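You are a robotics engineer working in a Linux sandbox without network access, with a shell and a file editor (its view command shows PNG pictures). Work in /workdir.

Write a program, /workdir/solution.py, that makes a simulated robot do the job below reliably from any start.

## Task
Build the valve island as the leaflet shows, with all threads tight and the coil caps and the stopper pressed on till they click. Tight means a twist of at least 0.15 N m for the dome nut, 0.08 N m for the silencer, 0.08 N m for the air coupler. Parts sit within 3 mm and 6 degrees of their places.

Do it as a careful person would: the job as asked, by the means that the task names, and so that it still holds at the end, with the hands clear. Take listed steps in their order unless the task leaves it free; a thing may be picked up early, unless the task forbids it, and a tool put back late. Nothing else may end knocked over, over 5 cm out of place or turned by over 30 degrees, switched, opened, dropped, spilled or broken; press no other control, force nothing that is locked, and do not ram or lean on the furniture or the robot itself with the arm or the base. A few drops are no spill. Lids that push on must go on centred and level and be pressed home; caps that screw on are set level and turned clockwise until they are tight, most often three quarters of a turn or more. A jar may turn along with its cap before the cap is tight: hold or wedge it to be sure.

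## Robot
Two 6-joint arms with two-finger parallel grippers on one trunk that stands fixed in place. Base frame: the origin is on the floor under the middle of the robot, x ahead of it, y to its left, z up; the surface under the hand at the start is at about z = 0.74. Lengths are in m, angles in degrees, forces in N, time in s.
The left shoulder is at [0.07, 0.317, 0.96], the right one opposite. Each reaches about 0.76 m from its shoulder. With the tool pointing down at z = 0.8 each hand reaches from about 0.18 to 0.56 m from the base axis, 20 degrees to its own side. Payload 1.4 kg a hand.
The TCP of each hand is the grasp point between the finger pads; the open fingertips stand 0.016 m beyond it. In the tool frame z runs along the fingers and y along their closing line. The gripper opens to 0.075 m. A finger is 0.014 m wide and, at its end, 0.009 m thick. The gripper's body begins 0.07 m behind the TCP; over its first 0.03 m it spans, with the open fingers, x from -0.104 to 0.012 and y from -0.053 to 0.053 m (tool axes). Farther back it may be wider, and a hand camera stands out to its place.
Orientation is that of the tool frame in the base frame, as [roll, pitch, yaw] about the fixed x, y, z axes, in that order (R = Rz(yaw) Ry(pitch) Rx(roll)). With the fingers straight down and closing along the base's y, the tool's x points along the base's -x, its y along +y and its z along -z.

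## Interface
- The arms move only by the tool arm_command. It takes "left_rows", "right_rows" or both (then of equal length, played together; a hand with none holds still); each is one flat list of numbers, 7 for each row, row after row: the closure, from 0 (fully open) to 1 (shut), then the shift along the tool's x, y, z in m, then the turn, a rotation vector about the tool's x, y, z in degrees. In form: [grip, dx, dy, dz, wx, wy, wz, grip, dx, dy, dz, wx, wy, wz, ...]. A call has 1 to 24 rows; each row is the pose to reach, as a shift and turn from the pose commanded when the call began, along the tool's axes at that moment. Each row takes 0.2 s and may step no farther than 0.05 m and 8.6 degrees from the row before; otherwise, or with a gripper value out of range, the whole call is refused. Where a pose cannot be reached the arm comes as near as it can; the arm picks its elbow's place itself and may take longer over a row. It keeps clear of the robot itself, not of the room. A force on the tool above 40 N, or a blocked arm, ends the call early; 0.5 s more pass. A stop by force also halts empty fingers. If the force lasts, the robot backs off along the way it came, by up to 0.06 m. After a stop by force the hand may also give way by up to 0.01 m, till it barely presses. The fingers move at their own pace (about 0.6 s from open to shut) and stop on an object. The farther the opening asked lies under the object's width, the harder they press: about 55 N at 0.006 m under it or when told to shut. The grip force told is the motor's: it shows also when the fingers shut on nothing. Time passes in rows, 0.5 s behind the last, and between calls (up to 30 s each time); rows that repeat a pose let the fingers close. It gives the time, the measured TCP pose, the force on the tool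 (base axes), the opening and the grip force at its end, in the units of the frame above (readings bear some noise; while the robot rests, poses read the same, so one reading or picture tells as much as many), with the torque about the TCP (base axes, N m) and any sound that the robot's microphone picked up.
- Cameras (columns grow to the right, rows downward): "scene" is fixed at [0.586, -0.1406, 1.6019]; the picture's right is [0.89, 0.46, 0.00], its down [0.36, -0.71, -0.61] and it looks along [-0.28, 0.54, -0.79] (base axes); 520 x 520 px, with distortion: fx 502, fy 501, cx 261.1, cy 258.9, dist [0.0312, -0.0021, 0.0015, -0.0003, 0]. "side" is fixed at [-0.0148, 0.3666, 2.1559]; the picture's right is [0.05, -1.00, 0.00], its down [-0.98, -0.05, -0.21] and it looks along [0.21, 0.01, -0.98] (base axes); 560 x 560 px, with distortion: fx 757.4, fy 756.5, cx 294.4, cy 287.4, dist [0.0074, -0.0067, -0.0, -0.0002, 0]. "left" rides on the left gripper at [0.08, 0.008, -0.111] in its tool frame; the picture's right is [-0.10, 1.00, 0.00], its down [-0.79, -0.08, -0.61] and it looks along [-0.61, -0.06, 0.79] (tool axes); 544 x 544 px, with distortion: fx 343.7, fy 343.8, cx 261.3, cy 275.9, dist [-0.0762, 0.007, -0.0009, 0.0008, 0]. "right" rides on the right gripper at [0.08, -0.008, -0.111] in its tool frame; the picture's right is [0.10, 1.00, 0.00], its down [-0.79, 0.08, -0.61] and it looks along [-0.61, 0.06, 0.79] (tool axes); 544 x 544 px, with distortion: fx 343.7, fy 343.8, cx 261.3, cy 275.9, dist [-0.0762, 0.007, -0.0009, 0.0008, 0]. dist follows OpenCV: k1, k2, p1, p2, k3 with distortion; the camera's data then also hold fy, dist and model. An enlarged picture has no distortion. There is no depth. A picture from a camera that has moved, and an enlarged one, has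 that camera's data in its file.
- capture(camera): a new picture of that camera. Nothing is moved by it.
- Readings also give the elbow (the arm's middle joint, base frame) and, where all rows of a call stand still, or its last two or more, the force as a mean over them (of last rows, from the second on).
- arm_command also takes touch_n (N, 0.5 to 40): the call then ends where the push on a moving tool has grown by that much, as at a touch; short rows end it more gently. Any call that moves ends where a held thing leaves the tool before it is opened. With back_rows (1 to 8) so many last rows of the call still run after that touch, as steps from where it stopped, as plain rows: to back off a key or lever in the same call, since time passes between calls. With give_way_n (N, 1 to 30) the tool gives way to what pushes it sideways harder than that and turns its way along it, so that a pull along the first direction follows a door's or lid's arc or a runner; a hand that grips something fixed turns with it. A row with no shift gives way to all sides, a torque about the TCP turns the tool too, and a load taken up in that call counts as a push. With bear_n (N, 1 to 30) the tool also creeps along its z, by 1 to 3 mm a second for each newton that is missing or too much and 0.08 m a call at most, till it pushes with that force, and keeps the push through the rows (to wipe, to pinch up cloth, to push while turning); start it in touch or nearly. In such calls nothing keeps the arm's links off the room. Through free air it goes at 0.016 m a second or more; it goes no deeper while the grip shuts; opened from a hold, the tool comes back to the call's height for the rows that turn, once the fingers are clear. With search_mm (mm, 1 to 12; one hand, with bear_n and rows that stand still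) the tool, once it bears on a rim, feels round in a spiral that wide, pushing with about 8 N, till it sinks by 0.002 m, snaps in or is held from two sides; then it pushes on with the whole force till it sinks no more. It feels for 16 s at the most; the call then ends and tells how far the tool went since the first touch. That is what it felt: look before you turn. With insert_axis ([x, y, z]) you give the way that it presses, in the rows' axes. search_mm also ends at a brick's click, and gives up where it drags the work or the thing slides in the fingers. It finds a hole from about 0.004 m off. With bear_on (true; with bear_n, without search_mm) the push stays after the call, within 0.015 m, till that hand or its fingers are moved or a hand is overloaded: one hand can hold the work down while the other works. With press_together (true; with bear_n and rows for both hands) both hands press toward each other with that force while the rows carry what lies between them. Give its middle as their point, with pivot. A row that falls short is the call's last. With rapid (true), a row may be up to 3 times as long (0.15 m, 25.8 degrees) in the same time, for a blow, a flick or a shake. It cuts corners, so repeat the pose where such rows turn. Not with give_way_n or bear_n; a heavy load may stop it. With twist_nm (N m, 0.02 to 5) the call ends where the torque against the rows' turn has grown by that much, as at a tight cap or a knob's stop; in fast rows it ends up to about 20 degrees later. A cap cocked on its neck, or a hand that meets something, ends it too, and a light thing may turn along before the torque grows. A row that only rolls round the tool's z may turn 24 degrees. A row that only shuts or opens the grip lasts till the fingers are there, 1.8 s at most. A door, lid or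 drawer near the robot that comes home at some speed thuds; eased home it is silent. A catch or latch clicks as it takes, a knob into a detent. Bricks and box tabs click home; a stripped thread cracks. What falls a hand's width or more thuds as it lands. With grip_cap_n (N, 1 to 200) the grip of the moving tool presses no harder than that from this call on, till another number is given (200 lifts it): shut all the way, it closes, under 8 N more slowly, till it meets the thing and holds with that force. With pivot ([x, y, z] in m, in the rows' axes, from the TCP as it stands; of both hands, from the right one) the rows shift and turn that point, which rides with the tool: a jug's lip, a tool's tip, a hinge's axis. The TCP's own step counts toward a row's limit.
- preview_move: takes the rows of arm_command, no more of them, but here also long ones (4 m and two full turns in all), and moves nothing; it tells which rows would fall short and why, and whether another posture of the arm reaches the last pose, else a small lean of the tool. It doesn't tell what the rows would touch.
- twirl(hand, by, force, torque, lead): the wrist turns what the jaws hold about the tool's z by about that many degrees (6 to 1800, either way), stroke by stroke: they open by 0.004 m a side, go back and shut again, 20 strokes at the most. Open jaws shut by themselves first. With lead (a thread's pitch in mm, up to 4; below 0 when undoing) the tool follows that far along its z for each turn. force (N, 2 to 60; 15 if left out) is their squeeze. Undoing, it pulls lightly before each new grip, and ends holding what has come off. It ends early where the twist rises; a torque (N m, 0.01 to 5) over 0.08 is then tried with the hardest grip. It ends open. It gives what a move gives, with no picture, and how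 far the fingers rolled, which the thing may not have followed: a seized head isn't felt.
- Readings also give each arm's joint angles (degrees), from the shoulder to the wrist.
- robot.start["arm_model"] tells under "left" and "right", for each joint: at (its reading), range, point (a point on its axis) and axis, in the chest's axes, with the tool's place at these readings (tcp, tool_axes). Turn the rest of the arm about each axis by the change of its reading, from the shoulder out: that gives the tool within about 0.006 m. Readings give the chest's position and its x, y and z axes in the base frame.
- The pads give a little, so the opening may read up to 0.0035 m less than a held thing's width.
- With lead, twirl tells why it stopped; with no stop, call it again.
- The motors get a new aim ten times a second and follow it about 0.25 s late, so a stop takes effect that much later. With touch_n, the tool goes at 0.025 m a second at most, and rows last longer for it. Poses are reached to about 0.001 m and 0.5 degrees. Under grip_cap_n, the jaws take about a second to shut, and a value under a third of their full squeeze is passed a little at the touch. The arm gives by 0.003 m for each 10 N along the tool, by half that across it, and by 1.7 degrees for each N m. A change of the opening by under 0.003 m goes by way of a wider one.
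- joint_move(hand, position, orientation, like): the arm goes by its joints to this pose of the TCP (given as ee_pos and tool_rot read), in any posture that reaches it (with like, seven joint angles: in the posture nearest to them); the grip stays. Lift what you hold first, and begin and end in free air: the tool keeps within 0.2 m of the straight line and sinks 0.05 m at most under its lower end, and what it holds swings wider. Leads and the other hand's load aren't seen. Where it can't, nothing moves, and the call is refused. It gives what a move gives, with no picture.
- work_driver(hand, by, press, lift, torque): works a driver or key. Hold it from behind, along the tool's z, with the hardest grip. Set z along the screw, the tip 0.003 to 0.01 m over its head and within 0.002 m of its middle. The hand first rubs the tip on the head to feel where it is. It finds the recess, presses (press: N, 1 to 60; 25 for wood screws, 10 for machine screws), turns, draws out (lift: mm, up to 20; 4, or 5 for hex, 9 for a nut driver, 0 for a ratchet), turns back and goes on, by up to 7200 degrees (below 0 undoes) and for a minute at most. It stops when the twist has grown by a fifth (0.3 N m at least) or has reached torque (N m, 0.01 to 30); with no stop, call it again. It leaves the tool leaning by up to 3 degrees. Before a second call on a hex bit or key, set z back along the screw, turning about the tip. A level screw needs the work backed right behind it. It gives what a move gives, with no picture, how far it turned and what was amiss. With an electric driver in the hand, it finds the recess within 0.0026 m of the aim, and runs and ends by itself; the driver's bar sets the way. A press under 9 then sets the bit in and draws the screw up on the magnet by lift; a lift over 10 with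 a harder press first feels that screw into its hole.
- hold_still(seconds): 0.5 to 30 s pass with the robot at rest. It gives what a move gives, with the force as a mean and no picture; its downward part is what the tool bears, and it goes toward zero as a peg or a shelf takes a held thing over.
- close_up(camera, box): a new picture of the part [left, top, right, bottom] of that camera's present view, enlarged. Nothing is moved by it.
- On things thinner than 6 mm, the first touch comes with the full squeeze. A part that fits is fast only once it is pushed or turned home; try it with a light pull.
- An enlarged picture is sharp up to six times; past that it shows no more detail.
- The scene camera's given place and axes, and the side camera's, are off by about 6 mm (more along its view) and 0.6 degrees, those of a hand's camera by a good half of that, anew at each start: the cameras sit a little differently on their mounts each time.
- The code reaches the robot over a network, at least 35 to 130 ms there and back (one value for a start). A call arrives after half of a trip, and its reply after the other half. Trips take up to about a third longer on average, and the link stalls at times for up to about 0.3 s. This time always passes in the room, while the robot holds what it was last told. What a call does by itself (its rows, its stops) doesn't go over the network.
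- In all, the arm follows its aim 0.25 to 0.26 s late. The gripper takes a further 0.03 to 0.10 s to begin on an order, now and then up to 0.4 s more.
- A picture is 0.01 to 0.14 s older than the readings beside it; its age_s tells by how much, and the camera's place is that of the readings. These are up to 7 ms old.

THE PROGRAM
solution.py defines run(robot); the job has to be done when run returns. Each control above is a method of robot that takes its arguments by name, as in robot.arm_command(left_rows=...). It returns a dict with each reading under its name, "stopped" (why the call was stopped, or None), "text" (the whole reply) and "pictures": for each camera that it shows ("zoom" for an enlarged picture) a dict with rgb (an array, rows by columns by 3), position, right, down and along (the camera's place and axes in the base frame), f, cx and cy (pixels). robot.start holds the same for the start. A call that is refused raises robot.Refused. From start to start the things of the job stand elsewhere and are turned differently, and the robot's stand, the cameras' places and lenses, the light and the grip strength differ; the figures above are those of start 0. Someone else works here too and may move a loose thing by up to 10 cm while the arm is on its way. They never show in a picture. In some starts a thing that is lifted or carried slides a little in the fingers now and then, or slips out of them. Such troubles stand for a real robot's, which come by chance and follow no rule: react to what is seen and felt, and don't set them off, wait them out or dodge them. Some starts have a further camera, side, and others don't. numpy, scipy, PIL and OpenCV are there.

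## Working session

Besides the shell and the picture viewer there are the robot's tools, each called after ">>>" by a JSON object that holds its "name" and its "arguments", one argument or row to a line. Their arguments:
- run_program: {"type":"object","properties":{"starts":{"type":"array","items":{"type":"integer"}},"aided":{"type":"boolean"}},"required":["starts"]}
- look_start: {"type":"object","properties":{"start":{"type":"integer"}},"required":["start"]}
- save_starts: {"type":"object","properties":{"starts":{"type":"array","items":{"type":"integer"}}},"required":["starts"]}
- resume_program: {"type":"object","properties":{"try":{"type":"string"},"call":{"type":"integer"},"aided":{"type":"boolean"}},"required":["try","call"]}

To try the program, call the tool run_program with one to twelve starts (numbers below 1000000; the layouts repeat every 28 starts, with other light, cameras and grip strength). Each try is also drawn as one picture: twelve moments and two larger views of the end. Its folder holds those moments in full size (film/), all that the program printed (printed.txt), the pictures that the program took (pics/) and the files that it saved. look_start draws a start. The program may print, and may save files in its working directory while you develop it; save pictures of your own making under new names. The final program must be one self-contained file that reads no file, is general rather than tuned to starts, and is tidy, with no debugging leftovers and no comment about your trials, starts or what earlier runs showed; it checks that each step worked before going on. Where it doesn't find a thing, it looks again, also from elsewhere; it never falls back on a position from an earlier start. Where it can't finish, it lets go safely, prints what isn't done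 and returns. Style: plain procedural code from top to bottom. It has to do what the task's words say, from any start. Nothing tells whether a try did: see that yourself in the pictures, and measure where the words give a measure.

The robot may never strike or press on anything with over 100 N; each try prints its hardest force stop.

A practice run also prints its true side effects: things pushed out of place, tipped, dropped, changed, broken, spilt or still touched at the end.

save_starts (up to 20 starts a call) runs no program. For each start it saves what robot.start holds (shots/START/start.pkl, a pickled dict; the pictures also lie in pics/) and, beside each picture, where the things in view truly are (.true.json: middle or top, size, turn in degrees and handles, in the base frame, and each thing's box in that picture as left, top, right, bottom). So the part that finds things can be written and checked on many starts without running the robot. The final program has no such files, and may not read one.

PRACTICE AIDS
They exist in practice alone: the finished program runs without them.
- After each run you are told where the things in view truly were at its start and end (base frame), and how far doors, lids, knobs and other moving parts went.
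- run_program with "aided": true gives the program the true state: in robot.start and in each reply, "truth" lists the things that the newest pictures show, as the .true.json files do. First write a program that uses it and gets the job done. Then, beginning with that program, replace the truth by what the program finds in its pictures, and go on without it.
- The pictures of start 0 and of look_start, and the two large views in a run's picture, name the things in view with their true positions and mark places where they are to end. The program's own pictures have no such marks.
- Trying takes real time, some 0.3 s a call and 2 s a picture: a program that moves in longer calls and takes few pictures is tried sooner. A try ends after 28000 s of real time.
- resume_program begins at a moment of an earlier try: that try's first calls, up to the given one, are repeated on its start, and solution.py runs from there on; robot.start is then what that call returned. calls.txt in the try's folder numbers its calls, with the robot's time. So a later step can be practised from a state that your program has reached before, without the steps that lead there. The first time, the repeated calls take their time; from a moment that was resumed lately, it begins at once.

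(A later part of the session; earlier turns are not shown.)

```bash
cd /workdir; cat src/k_handling.py
```

```text
# ---------------------------------------------------------------- taking and putting down

LEAST_RATE = 0.05 * DEG / MM


def glide(cell, hand, poses, opening=None, last=4 * MM):
    """Moves the tool through true poses on straight lines, slowing down toward the last one."""
    postures, start = [], tool_pose(cell, hand)
    for end in poses:
        gap = unshift(inverse(start) @ end)
        postures += straight(cell, hand, start, end, paced(norm(gap[:3]) + 0.2 * norm(gap[3:]), 8 * MM, 0.03, last if end is poses[-1] else 0.02))
        start = end
    return drive(cell, hand, [row(q, opening) for q in postures + postures[-1:]])


def draw_back(cell, hand):
    """Lifts a hand off the work; where the robot's body or anything else is in that way, by the roomiest of some others."""
    for attempt in range(4):
        tool = tool_pose(cell, hand)
        goal = backed_off(tool, HOVER)
        if attempt or gap_to_itself(hand, joints_for(cell, hand, goal[None]))[0] < 0:
            ways = cell.random.normal(size=(60, 3))
            ways *= np.sign(ways[:, 2:]) * HOVER / norm(ways)[:, None]
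            postures = [joints_for(cell, hand, moved(np.tile(tool, (len(ways), 1, 1)), ways * k)) for k in (0.4, 1)]
            gaps = sum(np.minimum(gaps_along(cell, hand, q, obstacles(cell)), 0.1 * room_in_joints(q)) for q in postures)
            goal = moved(tool, ways[(gaps + 0.2 * ways[:, 2]).argmax()])
        try:
            return glide(cell, hand, [goal], last=0.015)
        except RuntimeError as mishap:
            print(f"drawing back: {mishap}")


def run_in(cell, hand, goal, heights):
    """Joint readings at some distances before a pose, on a straight way along which no joint stands still.

    A joint that keeps turning one way keeps its friction, so the error seen at one stop holds for the next.
    """
    J = jacobian(hand, joints_for(cell, hand, goal))
    way = (goal - backed_off(goal, 1.0))[:3, 3]
    rates = np.linalg.solve(J, np.r_[way, 0, 0, 0])
    rates[[0, 2, 5]] = np.array([1, np.sign(rates[2]), -1]) * np.maximum(abs(rates[[0, 2, 5]]) * [0, 1, 0], LEAST_RATE)
    rates[[1, 3, 4]] = np.linalg.solve(J[:3, [1, 3, 4]], way - J[:3, [0, 2, 5]] @ rates[[0, 2, 5]])
    turning = J[3:] @ rates
    poses = [backed_off(goal, h) for h in heights]
    poses = np.array([pose(shift([0, 0, 0, *-turning * max(h, 0)])[:3, :3] @ T[:3, :3], T[:3, 3]) for h, T in zip(heights, poses)])
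    return joints_for(cell, hand, poses, np.sign(rates))


def arrive(cell, hand, goal, height, opening=None, without=()):
    """Travels to the stop at a height before a pose."""
    first, *rest = run_in(cell, hand, goal, height + np.array([16, 8, 3, 0]) * MM)
    travel(cell, hand, first, opening, without, rest)


def close_in(cell, hand, goal, height, free=True):
    """Goes on toward a pose till a height before it, taking up any error on the way."""
    arm = cell.arms[hand]
    now = norm((tool_pose(cell, hand) - goal)[:3, 3])
    k = paced(max(now - height, MM), 6 * MM, 10 * MM, 3 * MM)
    first, *rest = run_in(cell, hand, goal, [now, *now + (height - now) * k])
    taken_up = np.minimum(k * max(1, (now - height) / max(now - 2 * MM, MM)), 1)
    postures = [q + (arm.q - first) * (1 - share) for q, share in zip(rest, taken_up)]
    return drive(cell, hand, [row(q) for q in postures + postures[-1:]], free)


def bear_down(cell, hand, goal, force):
    """Lowers the tool slowly to a pose, and presses down there."""
    start = tool_pose(cell, hand)
    postures = straight(cell, hand, start, goal, paced(norm((goal - start)[:3, 3]), 3 * MM, 4 * MM, 3 * MM))
    push = np.r_[-force * UP, 0, 0, 0]
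    return drive(cell, hand, [row(q) for q in postures] + [row(postures[-1], push=push * k) for k in (0.5, 1, 1)], free=False)


def work_fingers(cell, hand, opening, force=None):
    """Opens or shuts the fingers where they are; shut, they press with the force."""
    options = {} if force is None else {"grip_cap_n": float(force)}
    rows = [float(np.clip(1 - opening / FULL_OPENING, 0, 1)), 0, 0, 0, 0, 0, 0]
    cell.arms[hand].opening = opening
    for attempt in range(2):
        reply = cell.robot.arm_command(**{hand + "_rows": rows}, **options)
        take_readings(cell, reply)
        if not reply["stopped"]:
            return
        lose_aim(cell, hand)


def others_than(cell, thing):
    return [other for other in cell.things if other is not thing]


def height_of(kind, T):
    """How far a part at the pose T is over the table."""
    return apply(T, MODELS[kind].corners)[:, 2].min() - TABLE


def ends_found(fit):
    """How clearly each edge point that faces along the bar, on its ends and holes, shows in a fit."""
    return np.interp(fit.found[(fit.facing[:, 0] > 0.3) & (fit.edges.hole | ~fit.edges.same)], [0.55, 0.8], [0, 1])


def end_merit(fit):
    return (ends_found(fit) - 0.25).sum()


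def slide_bar(cell, view, fit, others):
    """The bar's long edges fit anywhere along it: if its ends show elsewhere than in a fit, moves it there and says so."""
    if end_merit(fit) > max(0.55 * len(ends_found(fit)), 4):
        return False
    bodies, prior = bodies_in(view, others), np.diag(np.array([4 * MM, MM, MM, DEG, 0.5 * DEG, 0.5 * DEG]) ** -2.0)
    starts = [fit.pose @ pose(p=[k * MM, 0, 0]) for k in range(-36, 37, 4)]
    best = max([fit, *filter(None, (fit_edges(view, T, MODELS["bar"].solids, bodies, prior, T, 5) for T in starts))], key=end_merit)
    if end_merit(best) < end_merit(fit) + 2.5 or ends_found(best).sum() < 5:
        return False
    cell.x[PART.start] += (inverse(fit.pose) @ best.pose)[0, 3]
    loosen_part(cell, part_pose(cell), np.array([1.5 * MM, 0.5 * MM, MM, DEG, 0.7 * DEG, 0.4 * DEG]))
    return True


def measure_part(cell, view, thing):
    """Finds the followed part in a view."""
    least, others = 0.25 if thing.kind == "coupler" else 0.4, others_than(cell, thing)
    fit = measure(cell, view, MODELS[thing.kind], lambda x: part_pose(cell, x), others, least)
    if fit and thing.kind == "bar":
        if slide_bar(cell, view, fit, others):
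            fit = measure(cell, view, MODELS["bar"], lambda x: part_pose(cell, x), others, least)
        fit = fit if fit and end_merit(fit) > -3 else None
    thing.pose = part_pose(cell)
    return fit


def view_part(cell, hand, thing, margin):
    """An enlarged picture of the followed part."""
    thing.pose = part_pose(cell)
    return shoot(cell, hand, middle_of(thing), MODELS[thing.kind].radius + margin)


def held_pose(cell):
    return cell.part_start @ shift(cell.x[PART])


def loosen_grip(cell, doubt):
    """Admits that the held part may have slid between the pads."""
    frame = tool_pose(cell, cell.holder) @ pose(p=0.5 * TIP * UP)
    loosen_part(cell, frame, doubt * np.array([1, 0.1, 1, 10, 50, 10]))


def find_in_hand(cell, view, thing):
    """Measures the held part, allowing for ever larger slides if it isn't where it was."""
    for doubt in (0, 1.5 * MM, 5 * MM):
        loosen_grip(cell, doubt)
        if measure_part(cell, view, thing):
            cell.arms[cell.holder].load = apply(held_pose(cell), body_balls(thing.kind)[:, :3])
            return
    raise RuntimeError(f"the {thing.kind} is not in the fingers as it was")


def follow(cell, thing):
    """Has the filter follow a loose part from its last known place."""
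    spin = min(3 * MM / MODELS[thing.kind].radius, 0.3) if MODELS[thing.kind].symmetry != ROUND or thing.pose[2, 2] < 0.9 else 0.01
    level = abs(height_of(thing.kind, thing.pose)) < 1.5 * MM and not crowded(thing, cell.things)
    set_part(cell, thing.pose, [4 * MM, 4 * MM, 0.3 * MM, 0.005, 0.005, spin] if level else [4 * MM, 4 * MM, 2.5 * MM, 0.07, 0.07, spin])


def look_closer(cell, thing):
    """Measures a loose part with a hand's camera; one that is not there is struck off, and False is given."""
    view = look_at(cell, middle_of(thing), (0.2, 0.38))
    follow(cell, thing)
    if view is not None and not measure_part(cell, view_part(cell, view.hand, thing, 0.02), thing):
        take_stock(cell, view)
    return any(thing is other for other in cell.things)


def note_grip(cell, hand, place):
    """Tells the filter that the fingers have drawn the part to their middle and, if its width says so, squared it."""
    reframe_part(cell, hand)
    askew = np.arccos(min(abs(held_pose(cell)[1, :3] @ place.axis), 1))
    frame = pose(tool_pose(cell, hand)[:3, :3], apply(part_pose(cell), place.point))
    loosen_part(cell, frame, [0.7 * MM + 5 * MM * askew, 3 * MM, 0.4 * MM + 5 * MM * askew, 4 * DEG + askew / 2, DEG + askew / 4, 10 * DEG + askew / 2])
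    doubt = 0.6 * DEG + askew * (0.4 if cell.arms[hand].width > place.width + MM else 0.05)

    def misfit(x):
        held = cell.part_start @ shift(x[PART])
        return np.array([apply(held, place.point)[1], held[0, :3] @ place.axis, held[2, :3] @ place.axis])
    learn(cell, misfit, np.diag(np.array([0.3 * MM, doubt, doubt]) ** -2.0))


def depth_of(thing, tool):
    """How far under a part's top the fingertips stand at a tool pose."""
    return apply(thing.pose, MODELS[thing.kind].corners)[:, 2].max() - apply(tool, TIP * UP)[2]


def best_opening(cell, thing, tool, width):
    """The opening that leaves the fingers most room between a part and all that is round it."""
    openings, columns = np.minimum(width + np.arange(6, 25, 3) * MM, FULL_OPENING), obstacles(cell, [thing])
    gaps = np.array([min(clearance(columns, tool[None], balls)[0], above_table(tool[None], balls)[0] + 7 * MM)
                     for balls in map(hand_balls, openings)])
    return openings[(np.exp((width - openings) / (6 * MM)) + np.exp(-gaps / (3 * MM))).argmin()]


def hover_over(cell, plan):
    """Brings the open fingers over a part and measures it; tells whether the planned grasp still suits it.

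    A part that the platform will hide from there is measured from elsewhere first.
    """
    hand, thing, grasp = plan.hand, plan.thing, plan.grasp
    hidden = sight_gaps(backed_off(thing.pose @ grasp.tool, HOVER), thing.pose @ grasp.tool) < 6 * MM
    if hidden and not look_closer(cell, thing):
        return False
    for attempt in range(3):
        goal = thing.pose @ grasp.tool
        arrive(cell, hand, goal, max(HOVER, depth_of(thing, goal) + 12 * MM), best_opening(cell, thing, goal, grasp.opening))
        if not hidden:
            follow(cell, thing)
        if not measure_part(cell, view_part(cell, hand, thing, 0.018), thing) and not hidden:
            cell.things = others_than(cell, thing)
            take_stock(cell, shoot(cell, hand))
            return False
        gap = unshift(inverse(goal) @ thing.pose @ grasp.tool)
        cost = pose_costs(cell, hand, (thing.pose @ grasp.tool)[None], grasp.opening + 6 * MM, obstacles(cell, [thing]))
        if cost == np.inf and norm((thing.pose - plan.start)[:3, 3]) > 2 * MM:
            return False
        if norm(gap[:3]) < 7 * MM and norm(gap[3:]) < 6 * DEG:
            return True
    return False


def line_up(cell, hand, goal, width):
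    """Moves the hovering fingers sideways till a part of some width is sure to pass between them."""
    height = norm((tool_pose(cell, hand) - goal)[:3, 3])
    for attempt in range(3):
        if abs((inverse(goal) @ tool_pose(cell, hand))[1, 3]) > max((cell.arms[hand].opening - width) / 2 - 3 * MM, (2.5 + attempt) * MM):
            glide(cell, hand, [backed_off(goal, height)], last=2 * MM)


def reach_grip(cell, hand, goal, place, slack=3.5 * MM):
    """Lowers the open fingers round a part and corrects where they end; for a flat part they come down on its support."""
    beyond, weights = (0, [1, 0.7, 1]) if place.floor else (-3 * MM, [0.6, 0.2, 0.5])
    close_in(cell, hand, goal, beyond, bool(place.floor))
    for attempt in range(5 if place.floor else 3):
        miss = (tool_pose(cell, hand) - goal)[:3, 3]
        if norm(miss @ goal[:3, :3] * weights) < (2.5 + 0.3 * attempt) * MM:
            break
        if place.floor and attempt < 4 and cell.arms[hand].force[2] < 4:
            glide(cell, hand, [goal], last=2 * MM)
        elif not place.floor and attempt < 2:
            glide(cell, hand, [backed_off(goal, 10 * MM)])
            close_in(cell, hand, moved(goal, miss * [-0.5, -0.5, 0]), beyond, False)
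    if miss[2] > slack:
        raise RuntimeError("the fingers are held up on their way down")


def shut_on(cell, hand, thing, place, widest=0.0):
    """Grips a part, and checks its width."""
    work_fingers(cell, hand, 0, place.force)
    if not place.width - 2.8 * MM < cell.arms[hand].width < max(place.width, widest) + 4.5 * MM:
        raise RuntimeError(f"the fingers missed the {thing.kind}")


def take(cell, plan):
    """Grips a part, a nut above its flange, and lifts it; gives False where it turns out to lie otherwise than planned."""
    hand, thing, grasp = plan.hand, plan.thing, plan.grasp
    thing.pose, cell.handled = plan.start, thing
    cell.tried.append(plan.start @ grasp.tool)
    if not hover_over(cell, plan):
        return False
    line_up(cell, hand, thing.pose @ grasp.tool, grasp.opening)
    close_in(cell, hand, thing.pose @ grasp.tool, 12 * MM)
    measure_part(cell, view_part(cell, hand, thing, 0.01), thing)
    reach_grip(cell, hand, thing.pose @ grasp.tool, grasp.site, 9 * MM)
    opening = cell.arms[hand].opening
    shut_on(cell, hand, thing, grasp.site, grasp.opening)
    if thing.kind == "nut" and cell.arms[hand].width > grasp.site.width + 1.3 * MM and thing.pose[2, 2] > 0.9:
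        higher = moved(tool_pose(cell, hand), 2.5 * MM * UP)
        work_fingers(cell, hand, opening)
        glide(cell, hand, [higher], last=2 * MM)
        shut_on(cell, hand, thing, grasp.site, grasp.opening)
    note_grip(cell, hand, grasp.site)
    glide(cell, hand, [backed_off(tool_pose(cell, hand), HOVER)], last=0.015)
    find_in_hand(cell, view_part(cell, hand, thing, 0.008), thing)
    cell.tried.pop()
    return True


def let_go(cell, hand, thing):
    """Opens the fingers a little and draws them up, clear of the part; the robot may have eased its aim meanwhile."""
    arm, tool = cell.arms[hand], tool_pose(cell, hand)
    reframe_part(cell, None)
    thing.pose, arm.load = part_pose(cell), np.zeros((0, 3))
    work_fingers(cell, hand, best_opening(cell, thing, tool, arm.width) * 0.7 + arm.width * 0.3)
    arm.lag_doubt[:3, :3] += 0.15 * AIM_LOST[:3, :3]
    glide(cell, hand, [backed_off(tool, max(depth_of(thing, tool) + 12 * MM, 25 * MM))], last=0.015)


def lower_onto(cell, hand, thing, goal):
    """Carries the held part over a pose, sees how it lies in the fingers, and lowers it."""
    for attempt in range(2):
        arrive(cell, hand, goal @ inverse(held_pose(cell)), 20 * MM, without=[thing])
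        before = held_pose(cell)
        loosen_grip(cell, 0.3 * MM)
        find_in_hand(cell, view_part(cell, hand, thing, 0.008), thing)
        if norm(unshift(inverse(before) @ held_pose(cell))[3:]) < 5 * DEG:
            break
    close_in(cell, hand, goal @ inverse(held_pose(cell)), -2 * MM, False)


def put_aside(cell, thing, later_costs=None):
    """Sets the held part down, upright if its grip allows, on a free spot that later_costs(spots, columns) favours."""
    hand, columns = cell.holder, obstacles(cell, [thing])
    for attempt in range(3):
        spots = free_spots(cell, thing.kind, columns)
        onward = later_costs(spots, columns) if later_costs else np.zeros(12 * len(spots))
        release = plan_release(cell, hand, thing, inverse(held_pose(cell)), cell.arms[hand].width, spots, onward, columns)
        if release.cost == np.inf:
            release.pose = release.rest = moved(thing.pose, UP * (5 * MM - height_of(thing.kind, thing.pose)))
        lower_onto(cell, hand, thing, release.pose)
        landed = height_of(thing.kind, part_pose(cell)) < 9 * MM
        if not landed or release.pose[2, 2] < 0.999:
            cell.tried.append(tool_pose(cell, hand))
        if landed or attempt == 2:
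            break
        glide(cell, hand, [backed_off(tool_pose(cell, hand), HOVER)], last=0.015)
        loosen_manifold(cell, 3 * MM)
    let_go(cell, hand, thing)
    thing.pose = moved(release.rest, (thing.pose - release.pose)[:3, 3] * [1, 1, 0])
```

```bash
cd /workdir; cat src/j_grasps.py src/k_pushing.py
```

```text
# ---------------------------------------------------------------- choosing grasps
#
# A part goes to its seat in one grasp where that suits both ends. Otherwise it is taken
# in any way that works, and set down upright on a free spot from which a good grasp is open.

TIP = 16 * MM
HOVER = 35 * MM
TIP_CORNERS = np.array([[x, y, TIP] for x in (-6 * MM, 6 * MM) for y in (-0.5, 0.5)])


def site(point, line, width, floor, force=30, cost=0.0):
    """Where a part is gripped: the point, the closing line's angle about z, the width, the tips' lowest height."""
    return Record(point=np.array(point) * MM, axis=turn(2, line * DEG)[:, 0], width=width * MM, floor=floor * MM, force=force, cost=cost)


SITES = {
    "gasket": [site((0, 0, 1.5), 90, 48, 0, 20), site((0, 0, 1.5), 0, 24, 0, 20, 1.0)],
    "valve": [site((0, 3, 21), 0, 22, 10)],
    "bar": [site((0, 0, 4), 90, 16, 1, 40)],
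    "nut": [site((0, 0, 5.5), 90, 10, 3.5)],
    "coil": [site((0, 0, 18), 0, 22, 9)],
    "cap": [site((0, 0, 7), 0, 18, 2.5)],
    "silencer": [site((0, 0, 11), 90, 17, 9)],
    "coupler": [site((0, 0, 31), 0, 21.8, 20)],
    "stopper": [site((0, 0, 21), 0, 15, 16)],
}
TILT_COST = {"gasket": 4, "valve": 1, "bar": 3, "nut": 6, "coil": 1, "cap": 2, "silencer": 6, "coupler": 6, "stopper": 2}


def grasp_at(place, side, tilt):
    """The tool's pose in the part's frame, with its y along one side of the closing line and tilted about that."""
    R = np.c_[np.cross(side * place.axis, UP), side * place.axis, UP] @ turn(1, -tilt) @ FINGERS_DOWN
    G = pose(R, place.point - R[:, 2] * (7 + 7 * abs(tilt)) * MM)
    return moved(G, UP * max(place.floor - apply(G, TIP_CORNERS)[:, 2].min(), 0))


GRASPS = {kind: [Record(site=place, tool=grasp_at(place, side, tilt), opening=place.width, cost=place.cost + TILT_COST[kind] * abs(tilt))
                 for place in places for side in (1, -1)[:1 + (MODELS[kind].symmetry == 1)] for tilt in np.array([-22, -12, 0, 12, 25, 35]) * DEG]
          for kind, places in SITES.items()}


def copies(repeats):
    """The turns about z under which a part stays the same."""
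    return np.array([pose(turn(2, angle)) for angle in np.arange(repeats or 24) * 2 * np.pi / (repeats or 24)])


def backed_off(poses, distance):
    """Tool poses drawn back from a part: upward between the fingers, or along them where they point toward the platform."""
    back, line = -poses[..., :3, 2], poses[..., :3, 1]
    upward = UP - line * line[..., 2:] * (abs(line[..., 2:]) > 0.15)
    near = (poses[..., 0, 3] < 0.21) & (abs(poses[..., 1, 3]) < 0.48) & (back[..., 0] > 0)
    poses = poses.copy()
    poses[..., :3, 3] += distance * np.where(near[..., None], back, upward / norm(upward)[..., None])
    return poses


def table_gaps(poses, balls):
    """The hand's room over the table at each pose; the fingertips may touch it."""
    rest = np.minimum(above_table(poses, balls[balls[:, 2] < -0.015]) + 2 * MM, above_table(poses, balls[(balls[:, 2] < 0) & (balls[:, 0] < -0.02)]) - 2 * MM)
    return np.where(above_table(poses, balls * [1, 1, 1, 0]) > -3 * MM, rest, -1)


def sight_gaps(tools, targets):
    """By how much the camera's line of sight from each tool pose to the fingertips' place at another one clears the platform."""
    return platform_gaps((tools @ camera_mount("left"))[..., :3, 3], (targets @ pose(p=TIP * UP))[..., :3, 3])


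def pose_costs(cell, hand, poses, opening, columns, lift=HOVER):
    """How awkward each tool pose is, along with the way to it; infinite where it cannot be had."""
    balls = hand_balls(opening)
    q, above = joints_for(cell, hand, poses), joints_for(cell, hand, backed_off(poses, lift))
    room = np.minimum(room_in_joints(q), room_in_joints(above))
    good = np.flatnonzero((room > 0) & (q[:, 0] * SIDE[hand] > -80 * DEG))
    gaps = np.full(len(poses), -1.0)
    gaps[good] = table_gaps(poses[good], balls)
    good = np.flatnonzero(gaps > -1.5 * MM)
    gaps[good] = np.minimum(gaps[good], clearance(columns, poses[good], balls))
    near = (gaps > -1.5 * MM) & (poses[:, 0, 3] < 0.36)
    gaps[near] = np.minimum(gaps[near], np.minimum(gap_to_itself(hand, q[near]), gap_to_itself(hand, above[near])) / 2)
    good = gaps > -1.5 * MM
    costs = np.full(len(poses), np.inf)
    costs[good] = (3 * np.exp(-gaps[good] / (3 * MM)) + 3 * np.exp(-room[good] / (8 * DEG)) + 0.15 * q[good, 5] ** 2
                   + 1.2 * np.exp((cell.arms[hand].easy_elbow - np.minimum(q, above)[good, 2]) / (12 * DEG))
                   + np.interp(sight_gaps(backed_off(poses[good], lift), poses[good]), [0, 10 * MM], [4, 0]))
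    return costs


def mixed_costs(cell, hand, tools, openings, columns, lift=HOVER):
    """The costs of tool poses whose openings differ along the first axis."""
    openings = np.round(np.asarray(openings) / (2 * MM)) * 2 * MM
    costs = np.empty(tools.shape[:-2])
    for opening in np.unique(openings):
        some = openings == opening
        costs[some] = pose_costs(cell, hand, tools[some].reshape(-1, 4, 4), opening, columns, lift).reshape(costs[some].shape)
    return costs


def grasp_costs(cell, hand, kind, poses, margin, columns, lift=HOVER):
    """The cost of the hand's pose for each good grasp (rows) with the part at each pose (columns), and those poses."""
    tools = poses @ np.array([grasp.tool for grasp in GRASPS[kind]])[:, None]
    return mixed_costs(cell, hand, tools, [grasp.opening + 2 * margin for grasp in GRASPS[kind]], columns, lift), tools


def repeat_costs(cell, tools):
    """A charge on tool poses like those at which something has failed."""
    return sum(2.5 * np.exp(-norm((tools - failed)[..., :3, 3]) / 0.04 - ((tools - failed)[..., :3, :3] ** 2).sum((-1, -2)) / 1.5)
               for failed in cell.tried)


def going_costs(cell, hand, tools):
    """What it costs to go and grip at some tool poses."""
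    return 0.3 * norm(joints_for(cell, hand, tools) - cell.arms[hand].q) + repeat_costs(cell, tools)


def seating_costs(cell, hand, seat, columns):
    """The cost of each good grasp at a seat, and the part's best pose there in the manifold's frame."""
    poses = seat.pose @ copies(ROUND if seat.kind in THREADED else MODELS[seat.kind].symmetry)
    costs, tools = grasp_costs(cell, hand, seat.kind, manifold_pose(cell) @ poses, 2.5 * MM, columns, seat.entry + 30 * MM)
    costs += repeat_costs(cell, tools)
    if seat.kind in THREADED:
        costs = np.mean([np.roll(costs, k, 1) for k in range(5)], 0)
    return costs.min(1) + [grasp.cost for grasp in GRASPS[seat.kind]], poses[costs.argmin(1)]


def working_hands(cell):
    return [hand for hand, arm in cell.arms.items() if arm.calibrated]


def plan_direct(cell, thing, seat):
    """The best single grasp from a part's place to its seat."""
    columns, starts = obstacles(cell, [thing]), thing.pose @ copies(MODELS[thing.kind].symmetry)
    plans = []
    for hand in working_hands(cell):
        costs, tools = grasp_costs(cell, hand, thing.kind, starts, 5 * MM, columns)
        back, goals = seating_costs(cell, hand, seat, columns)
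        costs += going_costs(cell, hand, tools) + back[:, None]
        k, copy = np.unravel_index(costs.argmin(), costs.shape)
        plans.append(Record(cost=costs.min(), hand=hand, thing=thing, grasp=GRASPS[thing.kind][k], start=starts[copy], seat=goals[k]))
    return min(plans, key=lambda plan: plan.cost)


# ---------------------------------------------------------------- moving a part to a better place

SKIN_STEP = 2 * MM
RELAY_COST = 2.5
LYING_COST = 25


def skin_of(shape):
    """Points all over a part's outside; for each the closing line through it, and the part's width and middle along that."""
    counts = np.ceil(np.ptp(shape.corners, axis=0) / SKIN_STEP - 0.1)
    grid = np.stack(np.meshgrid(*[np.arange(n) - (n - 1) / 2 for n in counts]), -1).reshape(-1, 3) * SKIN_STEP + shape.middle
    points, axes = [], []
    for solid in shape.solids:
        heights = grid @ solid.normals.T - solid.offsets
        k, face = np.nonzero((heights > -SKIN_STEP) & (heights.max(1, keepdims=True) <= 0))
        normals = solid.normals[face]
        on_face = grid[k] - normals * heights[k, face][:, None]
        bare = np.all([((on_face + 0.3 * MM * normals) @ s.normals.T - s.offsets).max(1) > 0 for s in shape.solids], 0)
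        bare &= (on_face @ solid.normals.T - solid.offsets).max(1) < 0.01 * MM
        points += list(on_face[bare])
        axes += [n if abs(n[2]) > 0.99 else n * [1, 1, 0] / norm(n[:2]) for n in normals[bare]]
    points, axes = np.array(points), np.array(axes)
    spans = [((points - p) @ axis)[norm(np.cross(points - p, axis)) < 2.5 * MM] for p, axis in zip(points, axes)]
    low, high = np.array([[span.min(), span.max()] for span in spans]).T
    return Record(points=points, axes=axes, widths=high - low, middles=points + axes * (low + high)[:, None] / 2, centre=points.mean(0))


SKINS = {kind: skin_of(MODELS[kind]) for kind in SITES}


def releases_of(kind):
    """The attitudes in which a part may be let go, those in which it then settles, and what each costs."""
    shape, centre = MODELS[kind], SKINS[kind].centre
    foot = shape.corners[shape.corners[:, 2] < 0.5 * MM] - centre
    ways = [(np.eye(4), np.eye(4), 0.0)]
    for way, share in itertools.product(copies(12)[:, :3, 0], (0.4, 0.7, 1, 1.3)[:3 + (kind == "bar")]):
        edge = (foot @ way).max()
        lean = share * min(np.arctan2(edge, 1.1 * shape.corners[:, 2].max()), np.arcsin(min(8 * MM / edge, 1)))
        ways.append((resting(shape, UP * np.cos(lean) - way * np.sin(lean)), np.eye(4), 4 * share ** 2))
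    for copy, up in itertools.product(copies(shape.symmetry or 12), shape.lying):
        rest = resting(shape, copy[:3, :3] @ up)
        ways.append((rest, rest, LYING_COST * (1 - rest[2, 2])))
    return Record(poses=np.array([way[0] for way in ways]), rests=np.array([way[1] for way in ways]), costs=np.array([way[2] for way in ways]))


RELEASES = {kind: releases_of(kind) for kind in SITES}


def release_costs(kind, tools, opening):
    """The cost of each way to let go (columns) of a part that is held with some tool poses in its frame (rows)."""
    poses = (pose(p=TABLE * UP) @ RELEASES[kind].poses @ tools[:, None]).reshape(-1, 4, 4)
    gaps = np.full(len(poses), -1.0)
    steep = (poses[:, 2, 2] < -0.35) & (abs(poses[:, 2, 1]) < 0.7)
    gaps[steep] = table_gaps(poses[steep], hand_balls(opening + 8 * MM))
    costs = np.where(gaps > 0, 3 * np.exp(-abs(gaps) / (4 * MM)) + 2 * (1 + poses[:, 2, 2]), np.inf)
    return costs.reshape(len(tools), -1) + RELEASES[kind].costs


def strew_grasps(random, thing, count):
    """Random tool poses round a part that keep the fingertips over its support; some stand askew to the faces they grip."""
    skin, T = SKINS[thing.kind], thing.pose
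    k = random.choice(np.flatnonzero((abs(skin.axes @ T[2, :3]) < 0.6) & (abs(skin.widths - 0.029) < 0.023)), count)
    R = Rotation.from_euler("ZYX", random.uniform([-180, -68, -45], [180, 48, 45], (count, 3)), degrees=True).as_matrix() @ FINGERS_DOWN
    axes = skin.axes[k] @ T[:3, :3].T
    turning = np.cross(R[:, :, 1], axes * np.sign((axes * R[:, :, 1]).sum(1))[:, None])
    turning /= np.sinc(np.arcsin(np.minimum(norm(turning), 1)) / np.pi)[:, None]
    askew = np.minimum(np.clip(random.uniform(-25, 50, count), 0, 42) * DEG, norm(turning))
    rest = turning * (askew / norm(turning))[:, None]
    openings = skin.widths[k] + askew * random.uniform(8 * MM, 26 * MM, count)
    tools, squared = np.tile(np.eye(4), (2, count, 1, 1))
    tools[:, :3, :3] = Rotation.from_rotvec(turning - rest).as_matrix() @ R
    squared[:, :3, :3] = Rotation.from_rotvec(turning).as_matrix() @ R
    middles = apply(T, skin.middles[k])
    tools[:, :3, 3] = middles - (tools[:, :3, :3] @ random.uniform([-3 * MM, 0, 5 * MM], [3 * MM, 0, 14 * MM], (count, 3))[..., None])[..., 0]
    floors = (tools[:, 2, 3] + TIP * tools[:, 2, 2] - 6 * MM * abs(tools[:, 2, 0]) - (openings / 2 + 6 * MM) * abs(tools[:, 2, 1])
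              - apply(T, MODELS[thing.kind].corners)[:, 2].min())
    tools[:, :3, 3] += (backed_off(tools, 1.0) - tools)[:, :3, 3] * (np.maximum(-floors, 0) / np.sqrt(1 - tools[:, 2, 1] ** 2))[:, None]
    squared[:, :3, 3] = middles + Rotation.from_rotvec(rest).apply(tools[:, :3, 3] - middles)
    return Record(k=k, tools=tools, squared=squared, askew=askew, openings=openings, floors=floors)


def between_fingers(points, tools, margin):
    """For each tool pose, where points lie along its closing line; zero for those beside the fingers."""
    x, y, z = ((points - tools[:, None, :3, 3]) @ tools[:, :3, :3]).T
    heel = np.interp(z, [-44 * MM, 0, TIP], [-95 * MM, -14 * MM, -6 * MM])
    return (y * ((z < TIP - 0.3 * MM + margin) & (x < 6 * MM + margin) & (x > heel - margin))).T


def rough_grasps(cell, hand, thing, count, columns):
    """The best few of many random grasps that bite well and let the part be set down."""
    skin, many = SKINS[thing.kind], strew_grasps(cell.random, thing, count)
    points, widths, own = apply(thing.pose, skin.points), skin.widths[many.k], inverse(thing.pose)
    lever = norm(np.cross(skin.middles - skin.centre, skin.axes))[many.k]
    costs = (mixed_costs(cell, hand, many.tools, many.openings + 8 * MM, columns) + going_costs(cell, hand, many.tools)
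             + 11 * many.askew + 1.5 * (1 + many.tools[:, 2, 2]) + lever / 0.025)
    sideways = np.interp(-many.squared[:, :3, 2] @ thing.pose[:3, 2], [0.3, 0.6], [LYING_COST, 0])
    order, grasps = np.argsort(costs + sideways)[:min(np.isfinite(costs).sum(), 1200)], []
    for some in [order[first:first + 100] for first in range(0, len(order), 100)]:
        held, half = between_fingers(points, many.squared[some], 0), widths[some, None] / 2
        met = held * (between_fingers(points, backed_off(many.tools[some], 1.5 * MM * (thing.kind != "gasket")), 0) != 0)
        area = np.minimum((met > half - MM).sum(1), (met < MM - half).sum(1)) * SKIN_STEP ** 2
        passed = np.max([abs(between_fingers(points, backed_off(many.tools[some], d), 2 * MM)).max(1) for d in (0, 9 * MM)], 0)
        area *= 4 if thing.kind == "gasket" else 1
        good = (area > 10 * MM ** 2) & (abs(held) < half + 1.2 * MM).all(1) & (passed < many.openings[some] / 2 + 1.5 * MM)
        for k, bite in zip(some[good], area[good]):
            place = Record(point=skin.middles[many.k[k]], axis=skin.axes[many.k[k]], width=widths[k],
                           floor=many.floors[k] * (many.floors[k] > MM), force=20 if thing.kind == "gasket" else 50)
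            grasp = Record(site=place, tool=own @ many.tools[k], squared=own @ many.squared[k], opening=many.openings[k],
                           cost=costs[k] + 70 * MM ** 2 / bite)
            grasp.promise = grasp.cost + release_costs(thing.kind, grasp.squared[None], place.width).min()
            grasps.append(grasp)
    return sorted((grasp for grasp in grasps if grasp.promise < np.inf), key=lambda grasp: grasp.promise)[:6]


def free_spots(cell, kind, columns):
< truncated lines 259-264 >
...   merits += 0.015 * (reach.max(0) < 0.5) - (places[:, 0] < 0.25) + 0.005 * cell.random.random(len(places))
    inside = (places[:, :2] @ cell.ground[:, :2].T + cell.ground[:, 2]).max(1) < -0.035
    spots = []
    for place in places[inside][np.argsort(-merits[inside])[:tried]]:
        if len(spots) < count and all(norm(place - spot) > 0.07 for spot in spots):
            spots.append(place)
    return np.array([pose(p=spot) @ copies(12) for spot in spots])


def body_balls(kind):
    """Points all over a part's outline, as balls without size."""
    solids = MODELS[kind].solids
    points = [np.linspace(a, b, int(norm(b - a) / (8 * MM)) + 2)[1:] for s in solids for ring in (s.a, s.b)
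              for a, b in zip(ring[::1 + len(ring) // 8], np.roll(ring[::1 + len(ring) // 8], 1, 0))]
    return np.c_[np.vstack(points), np.zeros(sum(map(len, points)))]


def onward_costs(cell, seat, spots, columns):
    """What it will cost to bring a part to a seat from each of some upright poses."""
    costs = np.min([(grasp_costs(cell, hand, seat.kind, spots.reshape(-1, 4, 4), 5 * MM, columns)[0]
                     + seating_costs(cell, hand, seat, columns)[0][:, None]).min(0) for hand in working_hands(cell)], 0)
    repeats = MODELS[seat.kind].symmetry or 12
    return np.minimum(np.tile(costs.reshape(len(spots), repeats, -1).min(1), repeats).ravel(), 20)


def plan_release(cell, hand, thing, tool, width, spots, onward, columns):
    """Where to let go of a part that is held with a tool pose in its frame; one that has to lie is laid with its top toward the arm."""
    spots, ways = spots.reshape(-1, 4, 4), RELEASES[thing.kind]
    first = release_costs(thing.kind, tool[None], width)[0]
    best = Record(cost=np.inf)
    for k in np.argsort(first)[:12]:
        if first[k] + onward.min() + 2 < best.cost:
            poses, rests = spots @ ways.poses[k], spots @ ways.rests[k]
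            inward = (shoulder(hand) - rests[:, :3, 3]) * [1, 1, 0]
            gaps = clearance(columns, rests, body_balls(thing.kind))
            costs = (first[k] + pose_costs(cell, hand, poses @ tool, width + 8 * MM, columns) + repeat_costs(cell, poses @ tool)
                     + 2 * norm((poses - thing.pose)[:, :3, 3]) + np.where(gaps > 10 * MM, 20 * np.exp(-abs(gaps) / (7 * MM)), np.inf)
                     + np.where(rests[:, 2, 2] > 0.9, onward, onward.min() + 4 - 4 * (rests[:, :3, 2] * inward).sum(1) / norm(inward)))
            if costs.min() < best.cost:
                best = Record(cost=costs.min(), pose=poses[costs.argmin()], rest=rests[costs.argmin()])
    return best


def plan_relay(cell, thing, later_costs):
    """The best grasp with which to set a part down on a spot that later_costs(spots, columns) favours."""
    columns = obstacles(cell, [thing])
    spots = free_spots(cell, thing.kind, columns)
    onward = later_costs(spots, columns)
    best = Record(cost=np.inf)
    for count in (2000, 12000, 60000):
        for hand in working_hands(cell):
            for grasp in rough_grasps(cell, hand, thing, count, columns):
                if RELAY_COST + grasp.promise + onward.min() < best.cost:
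                    cost = RELAY_COST + grasp.cost + plan_release(cell, hand, thing, grasp.squared, grasp.site.width, spots, onward, columns).cost
                    best = min(best, Record(cost=cost, hand=hand, thing=thing, grasp=grasp, start=thing.pose, seat=None), key=lambda plan: plan.cost)
        if best.cost < onward.min() + np.log(count) + 2:
            break
    return best


def plan_move(cell, things, seat):
    """The cheapest next move that brings one of some like parts to a seat or nearer to it, or None."""
    best = min((plan_direct(cell, thing, seat) for thing in things), key=lambda plan: plan.cost)
    for thing in things:
        if best.cost > (RELAY_COST + 4 if best.seat is not None else 14):
            best = min(best, plan_relay(cell, thing, functools.partial(onward_costs, cell, seat)), key=lambda plan: plan.cost)
    return best if best.cost < np.inf else None


# ---------------------------------------------------------------- pushing a part to where it can be gripped
#
# The pusher is the end of the shut fingers or, for a longer reach, the end of the bar, held aslope.
# Its path has six poses: high and low over the start, the start, the stop, low and high over the stop.

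STRANDED = 11
POOR_GRASP = 16
FAIR_PICK = 6
FINGER_END = TIP_CORNERS * [1, 0.01, 1]
BAR_END = np.array([[89, -8, 0], [89, 8, 0]]) * MM
BAR_GRASPS = [Record(site=place, tool=grasp_at(place, side, tilt * DEG), opening=place.width, cost=4 + place.cost + abs(tilt) / 40)
              for place in (site((-x, 0, 4), 90, 16, 1, 55, x / 40) for x in (20, 45, 70)) for side in (1, -1) for tilt in (-30, -15, 0, 20, 35, 47)]


def stranded(cell, thing):
    """Whether a part lies so that there will be no fair grasp on it."""
    columns = surroundings(cell, thing)
    return not any(grasp.cost < STRANDED for count in (1500, 12000, 40000) for hand in working_hands(cell)
                   for grasp in rough_grasps(cell, hand, thing, count, columns))


def push_ways(cell, thing, held):
    """The shifts that take a part, without meeting anything, toward places where it could be gripped, and what each leaves to do."""
    lengths, place, columns = np.arange(0, 0.26, 0.015)[:, None], SITES[thing.kind][0], surroundings(cell, thing)
    ways = copies(48)[:, :3, 0] * lengths[..., None]
    ends = middle_of(thing) * [1, 1, 0] + TABLE * UP + ways
    balls, near = apply(thing.pose, body_balls(thing.kind)[:, :3]), obstacles(cell, [thing] + held)
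    gaps = np.array([gap_to(near, balls + way).min(-1) for way in ways[:, :, None]])
    x, y, _ = np.moveaxis(apply(inverse(cell.bench), ends), -1, 0)
    free = np.logical_and.accumulate((gaps > min(gaps[0, 0] - MM, 6 * MM)) & (abs(x) < 0.52) & (y > -0.14)
                                     & (ends[..., 0] > min(ends[0, 0, 0] - MM, 0.18)))
    grasps = copies(12)[:, None] @ np.array([grasp_at(place, 1, tilt * DEG) for tilt in (-28, -10, 15, 32, 46)])
    tools = np.array([pose(p=end) @ grasps for end in ends[free]]).reshape(-1, 4, 4)
    costs = np.full(free.shape, 20.0)
    for hand in working_hands(cell):
        costs[free] = np.minimum(costs[free], 2 * pose_costs(cell, hand, tools, place.width + 12 * MM, columns).reshape(-1, 60).min(1))
    costs[1:] = (costs[1:] + costs[:-1]) / 2
    left = np.minimum.accumulate((np.where(costs < 12, costs, np.inf) + lengths / 0.01)[::-1])[::-1] - lengths / 0.01
    good = free & (lengths > 0.025) & (lengths < 0.125) & (left < np.inf)
    return Record(ways=ways[good], costs=(left + lengths / 0.06)[good])


def strew_pushes(random, thing, ways, held, count):
    """Random paths for the fingers, or for the held bar, that push a part along some ways; each with its cost and its way."""
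    k = random.integers(len(ways.ways), size=count)
    ahead, askew = ways.ways[k] / norm(ways.ways[k])[:, None], random.normal(0, 12, count) * DEG
    quarters = random.integers(-1, 2 if held else 3, count)
    pitch, roll = random.uniform(*([(4, -36), (40, 36)] if held else [(-55, -30), (35, 30)]), (count, 2)).T * DEG
    R = turn(2, np.arctan2(ahead[:, 1], ahead[:, 0]) + askew + quarters * np.pi / 2) @ turn(1, pitch) @ turn(0, roll)
    R, end = (R, BAR_END) if held else (R @ FINGERS_DOWN, FINGER_END)
    corners, middle = apply(thing.pose, MODELS[thing.kind].corners), middle_of(thing)
    height, run_up = np.ptp(corners[:, 2]), random.uniform(8 * MM, 22 * MM, count)
    places = middle + ahead * (((corners - middle) @ ahead.T).min(0) - 9 * MM - run_up)[:, None] - R @ end.mean(0)
    costs = ways.costs[k] + 6 * abs(np.sin(2 * askew)) + 2 * abs(roll)
    if held:
        overlap = np.minimum(random.uniform(10 * MM, 28 * MM, count), 0.45 * height / np.sin(pitch)) * abs(quarters)
        places += R[:, :, 0] * overlap[:, None]
        costs += 3 * pitch + 4 * np.exp(-overlap / (12 * MM))
    places[:, 2] = corners[:, 2].min() + np.clip(0.6 * height - 11 * MM, -5 * MM, MM) - (R[:, 2] @ end.T).min(1)
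    ends = np.stack([pose(R, places), pose(R, places + ways.ways[k] + ahead * run_up[:, None])], 1)
    if held:
        low, high = moved(ends, 22 * MM * UP), moved(ends, [np.clip(0.42 - middle[0], -40 * MM, 45 * MM), 0, 65 * MM])
    else:
        low, high = backed_off(ends, 30 * MM), backed_off(ends, 70 * MM)
    return Record(paths=np.stack([high[:, 0], low[:, 0], ends[:, 0], ends[:, 1], low[:, 1], high[:, 1]], 1), costs=costs, ways=ways.ways[k])


def path_costs(cell, thing, held, paths, balls):
    """A charge for the narrowest gap that some balls have along each path; the part itself counts only on the way in."""
    columns, gaps = obstacles(cell, [thing] + held), np.ones(len(paths))
    for stage in (2, 3, 2.5, 1, 0, 4, 5, 2.2, 2.8, 2.1, 2.35, 2.65, 2.9, 0.5, 4.5):
        good, k = gaps > 2 * MM, min(int(stage), 4)
        poses = paths[good, k] + (paths[good, k + 1] - paths[good, k]) * (stage - k)
        gaps[good] = np.minimum(gaps[good], clearance(np.vstack([columns, columns_of(thing)]) if stage <= 2 else columns, poses, balls))
    return np.where(gaps > 2 * MM, 14 * np.exp(-abs(gaps) / (5 * MM)), np.inf)


def open_pushes(cell, thing, held):
    """Random pushes on which the held bar meets nothing else, the cheapest first, or None."""
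    ways = push_ways(cell, thing, held)
    if not len(ways.ways):
        return None
    many = strew_pushes(cell.random, thing, ways, held, 30000)
    if held:
        many.costs += path_costs(cell, thing, held, many.paths, body_balls("bar"))
    k = np.argsort(many.costs)[:np.isfinite(many.costs).sum()]
    return Record(paths=many.paths[k], costs=many.costs[k], ways=many.ways[k]) if len(k) else None


def best_push(cell, hand, thing, pushes, held, tool, limit=np.inf):
    """The best of some pushes for a hand whose pose in the pusher's frame is tool, if it costs less than the limit."""
    best, opening, columns = Record(cost=np.inf), 16 * MM * len(held), obstacles(cell, [thing] + held)
    some = np.flatnonzero(pushes.costs + 2.5 < limit)
    for stage in (2, 3, 0, 5):
        some = some[room_in_joints(joints_for(cell, hand, pushes.paths[some, stage] @ tool)) > 0]
    for k in np.split(some, range(300, len(some), 300)):
        if not len(k) or pushes.costs[k[0]] + 2.5 >= limit:
            break
        paths = pushes.paths[k] @ tool
        costs = pushes.costs[k] + repeat_costs(cell, paths[:, 2])
        for stage, weight in ((2, 0.7), (3, 0.7), (0, 0.3), (5, 0.3)):
            costs[costs < limit] += weight * pose_costs(cell, hand, paths[costs < limit, stage], opening, columns, 0)
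        costs[costs < limit] += path_costs(cell, thing, held, paths[costs < limit], hand_balls(opening))
        i = costs.argmin()
        if costs[i] < limit:
            best, limit = Record(cost=costs[i], hand=hand, path=paths[i], way=pushes.ways[k[i]], pushes=pushes, pick=None), costs[i]
    return best


def picking_costs(cell, hand, grasp, poses, columns):
    """What a grasp costs on the bar at each of some poses."""
    tools = poses.reshape(-1, 4, 4) @ grasp.tool
    return np.minimum(pose_costs(cell, hand, tools, grasp.opening + 10 * MM, columns) + repeat_costs(cell, tools), 30)


def plan_push(cell, thing):
    """The best push for a part; pick is the plan by which the bar has to be taken for it, if any."""
    best, pushes = Record(cost=np.inf), open_pushes(cell, thing, [])
    for hand in working_hands(cell) if pushes else ():
        best = min(best, best_push(cell, hand, thing, pushes, [], np.eye(4), best.cost), key=lambda plan: plan.cost)
    for bar in loose_parts(cell, "bar") if best.cost > 16 and thing.kind != "bar" else ():
        columns, starts, pushes = obstacles(cell, [bar]), bar.pose @ copies(2), open_pushes(cell, thing, [bar])
        spots = free_spots(cell, "bar", columns).reshape(-1, 4, 4)
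        spots = spots[clearance(columns, spots, body_balls("bar")) > 12 * MM]
        for hand, grasp in itertools.product(working_hands(cell), BAR_GRASPS) if pushes else ():
            costs = picking_costs(cell, hand, grasp, np.vstack([starts, spots]), columns) + FAIR_PICK * (np.arange(len(spots) + 2) > 1)
            if costs.min() < 2 * FAIR_PICK:
                push = best_push(cell, hand, thing, pushes, [bar], grasp.tool, best.cost - grasp.cost - costs.min())
                push.cost += grasp.cost + costs.min()
                push.pick = Record(cost=costs[:2].min(), hand=hand, thing=bar, grasp=grasp, start=starts[costs[:2].argmin()])
                best = min(best, push, key=lambda plan: plan.cost)
    return best


def take_bar(cell, pick):
    """Takes the bar as planned for a push, and tells whether it did; one that lies badly for that is only laid better."""
    if pick.cost < FAIR_PICK:
        return take(cell, pick)
    onward = functools.partial(picking_costs, cell, pick.hand, pick.grasp)
    plan = plan_relay(cell, pick.thing, onward)
    if plan.cost == np.inf:
        raise RuntimeError("no grasp is open on the bar")
    if take(cell, plan):
        put_aside(cell, pick.thing, onward)
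    return False


def sweep(cell, push, held):
    """Brings the pusher down behind a part, moves it slowly along the table, and lifts it off; tells whether the way there was clear."""
    hand, postures = push.hand, []
    goal = joints_for(cell, hand, push.path[0])
    cell.tried.append(push.path[2])
    if gaps_along(cell, hand, route(cell, hand, goal, held), obstacles(cell, held)).min() < 2 * MM:
        return False
    travel(cell, hand, goal, None if held else MM, held)
    measure_manifold(cell, shoot(cell, hand))
    glide(cell, hand, [push.path[1]])
    stops = [tool_pose(cell, hand), *push.path[2:]]
    for start, end in zip(stops, stops[1:]):
        postures += straight(cell, hand, start, end, paced(norm((end - start)[:3, 3]), 4 * MM, 8 * MM, 3 * MM))
    loosen_manifold(cell, 3 * MM)
    drive(cell, hand, [row(q) for q in postures + postures[-1:]])
    return True


def push_part(cell, thing):
    """Pushes a part once toward a place where it can be gripped, and finds it again; gives False if no push is open."""
    if not look_closer(cell, thing):
        return True
    plan = plan_push(cell, thing)
    if plan.cost == np.inf:
        return False
    held = [] if plan.pick is None else [plan.pick.thing]
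    if held and not take_bar(cell, plan.pick):
        return True
    for attempt in range(3):
        push = best_push(cell, plan.hand, thing, plan.pushes, held, inverse(held_pose(cell)) if held else np.eye(4))
        if push.cost < np.inf and sweep(cell, push, held):
            thing.pose = moved(thing.pose, push.way)
            break
    if held:
        put_aside(cell, held[0])
    cell.things, cell.handled = others_than(cell, thing), thing
    if gap_to(columns_of(cell.things[0]), middle_of(thing)) < 0.15:
        regain_manifold(cell)
    search(cell, survey(cell), lambda: shortfall(cell, thing.kind) <= 0, 6)
    return True
```

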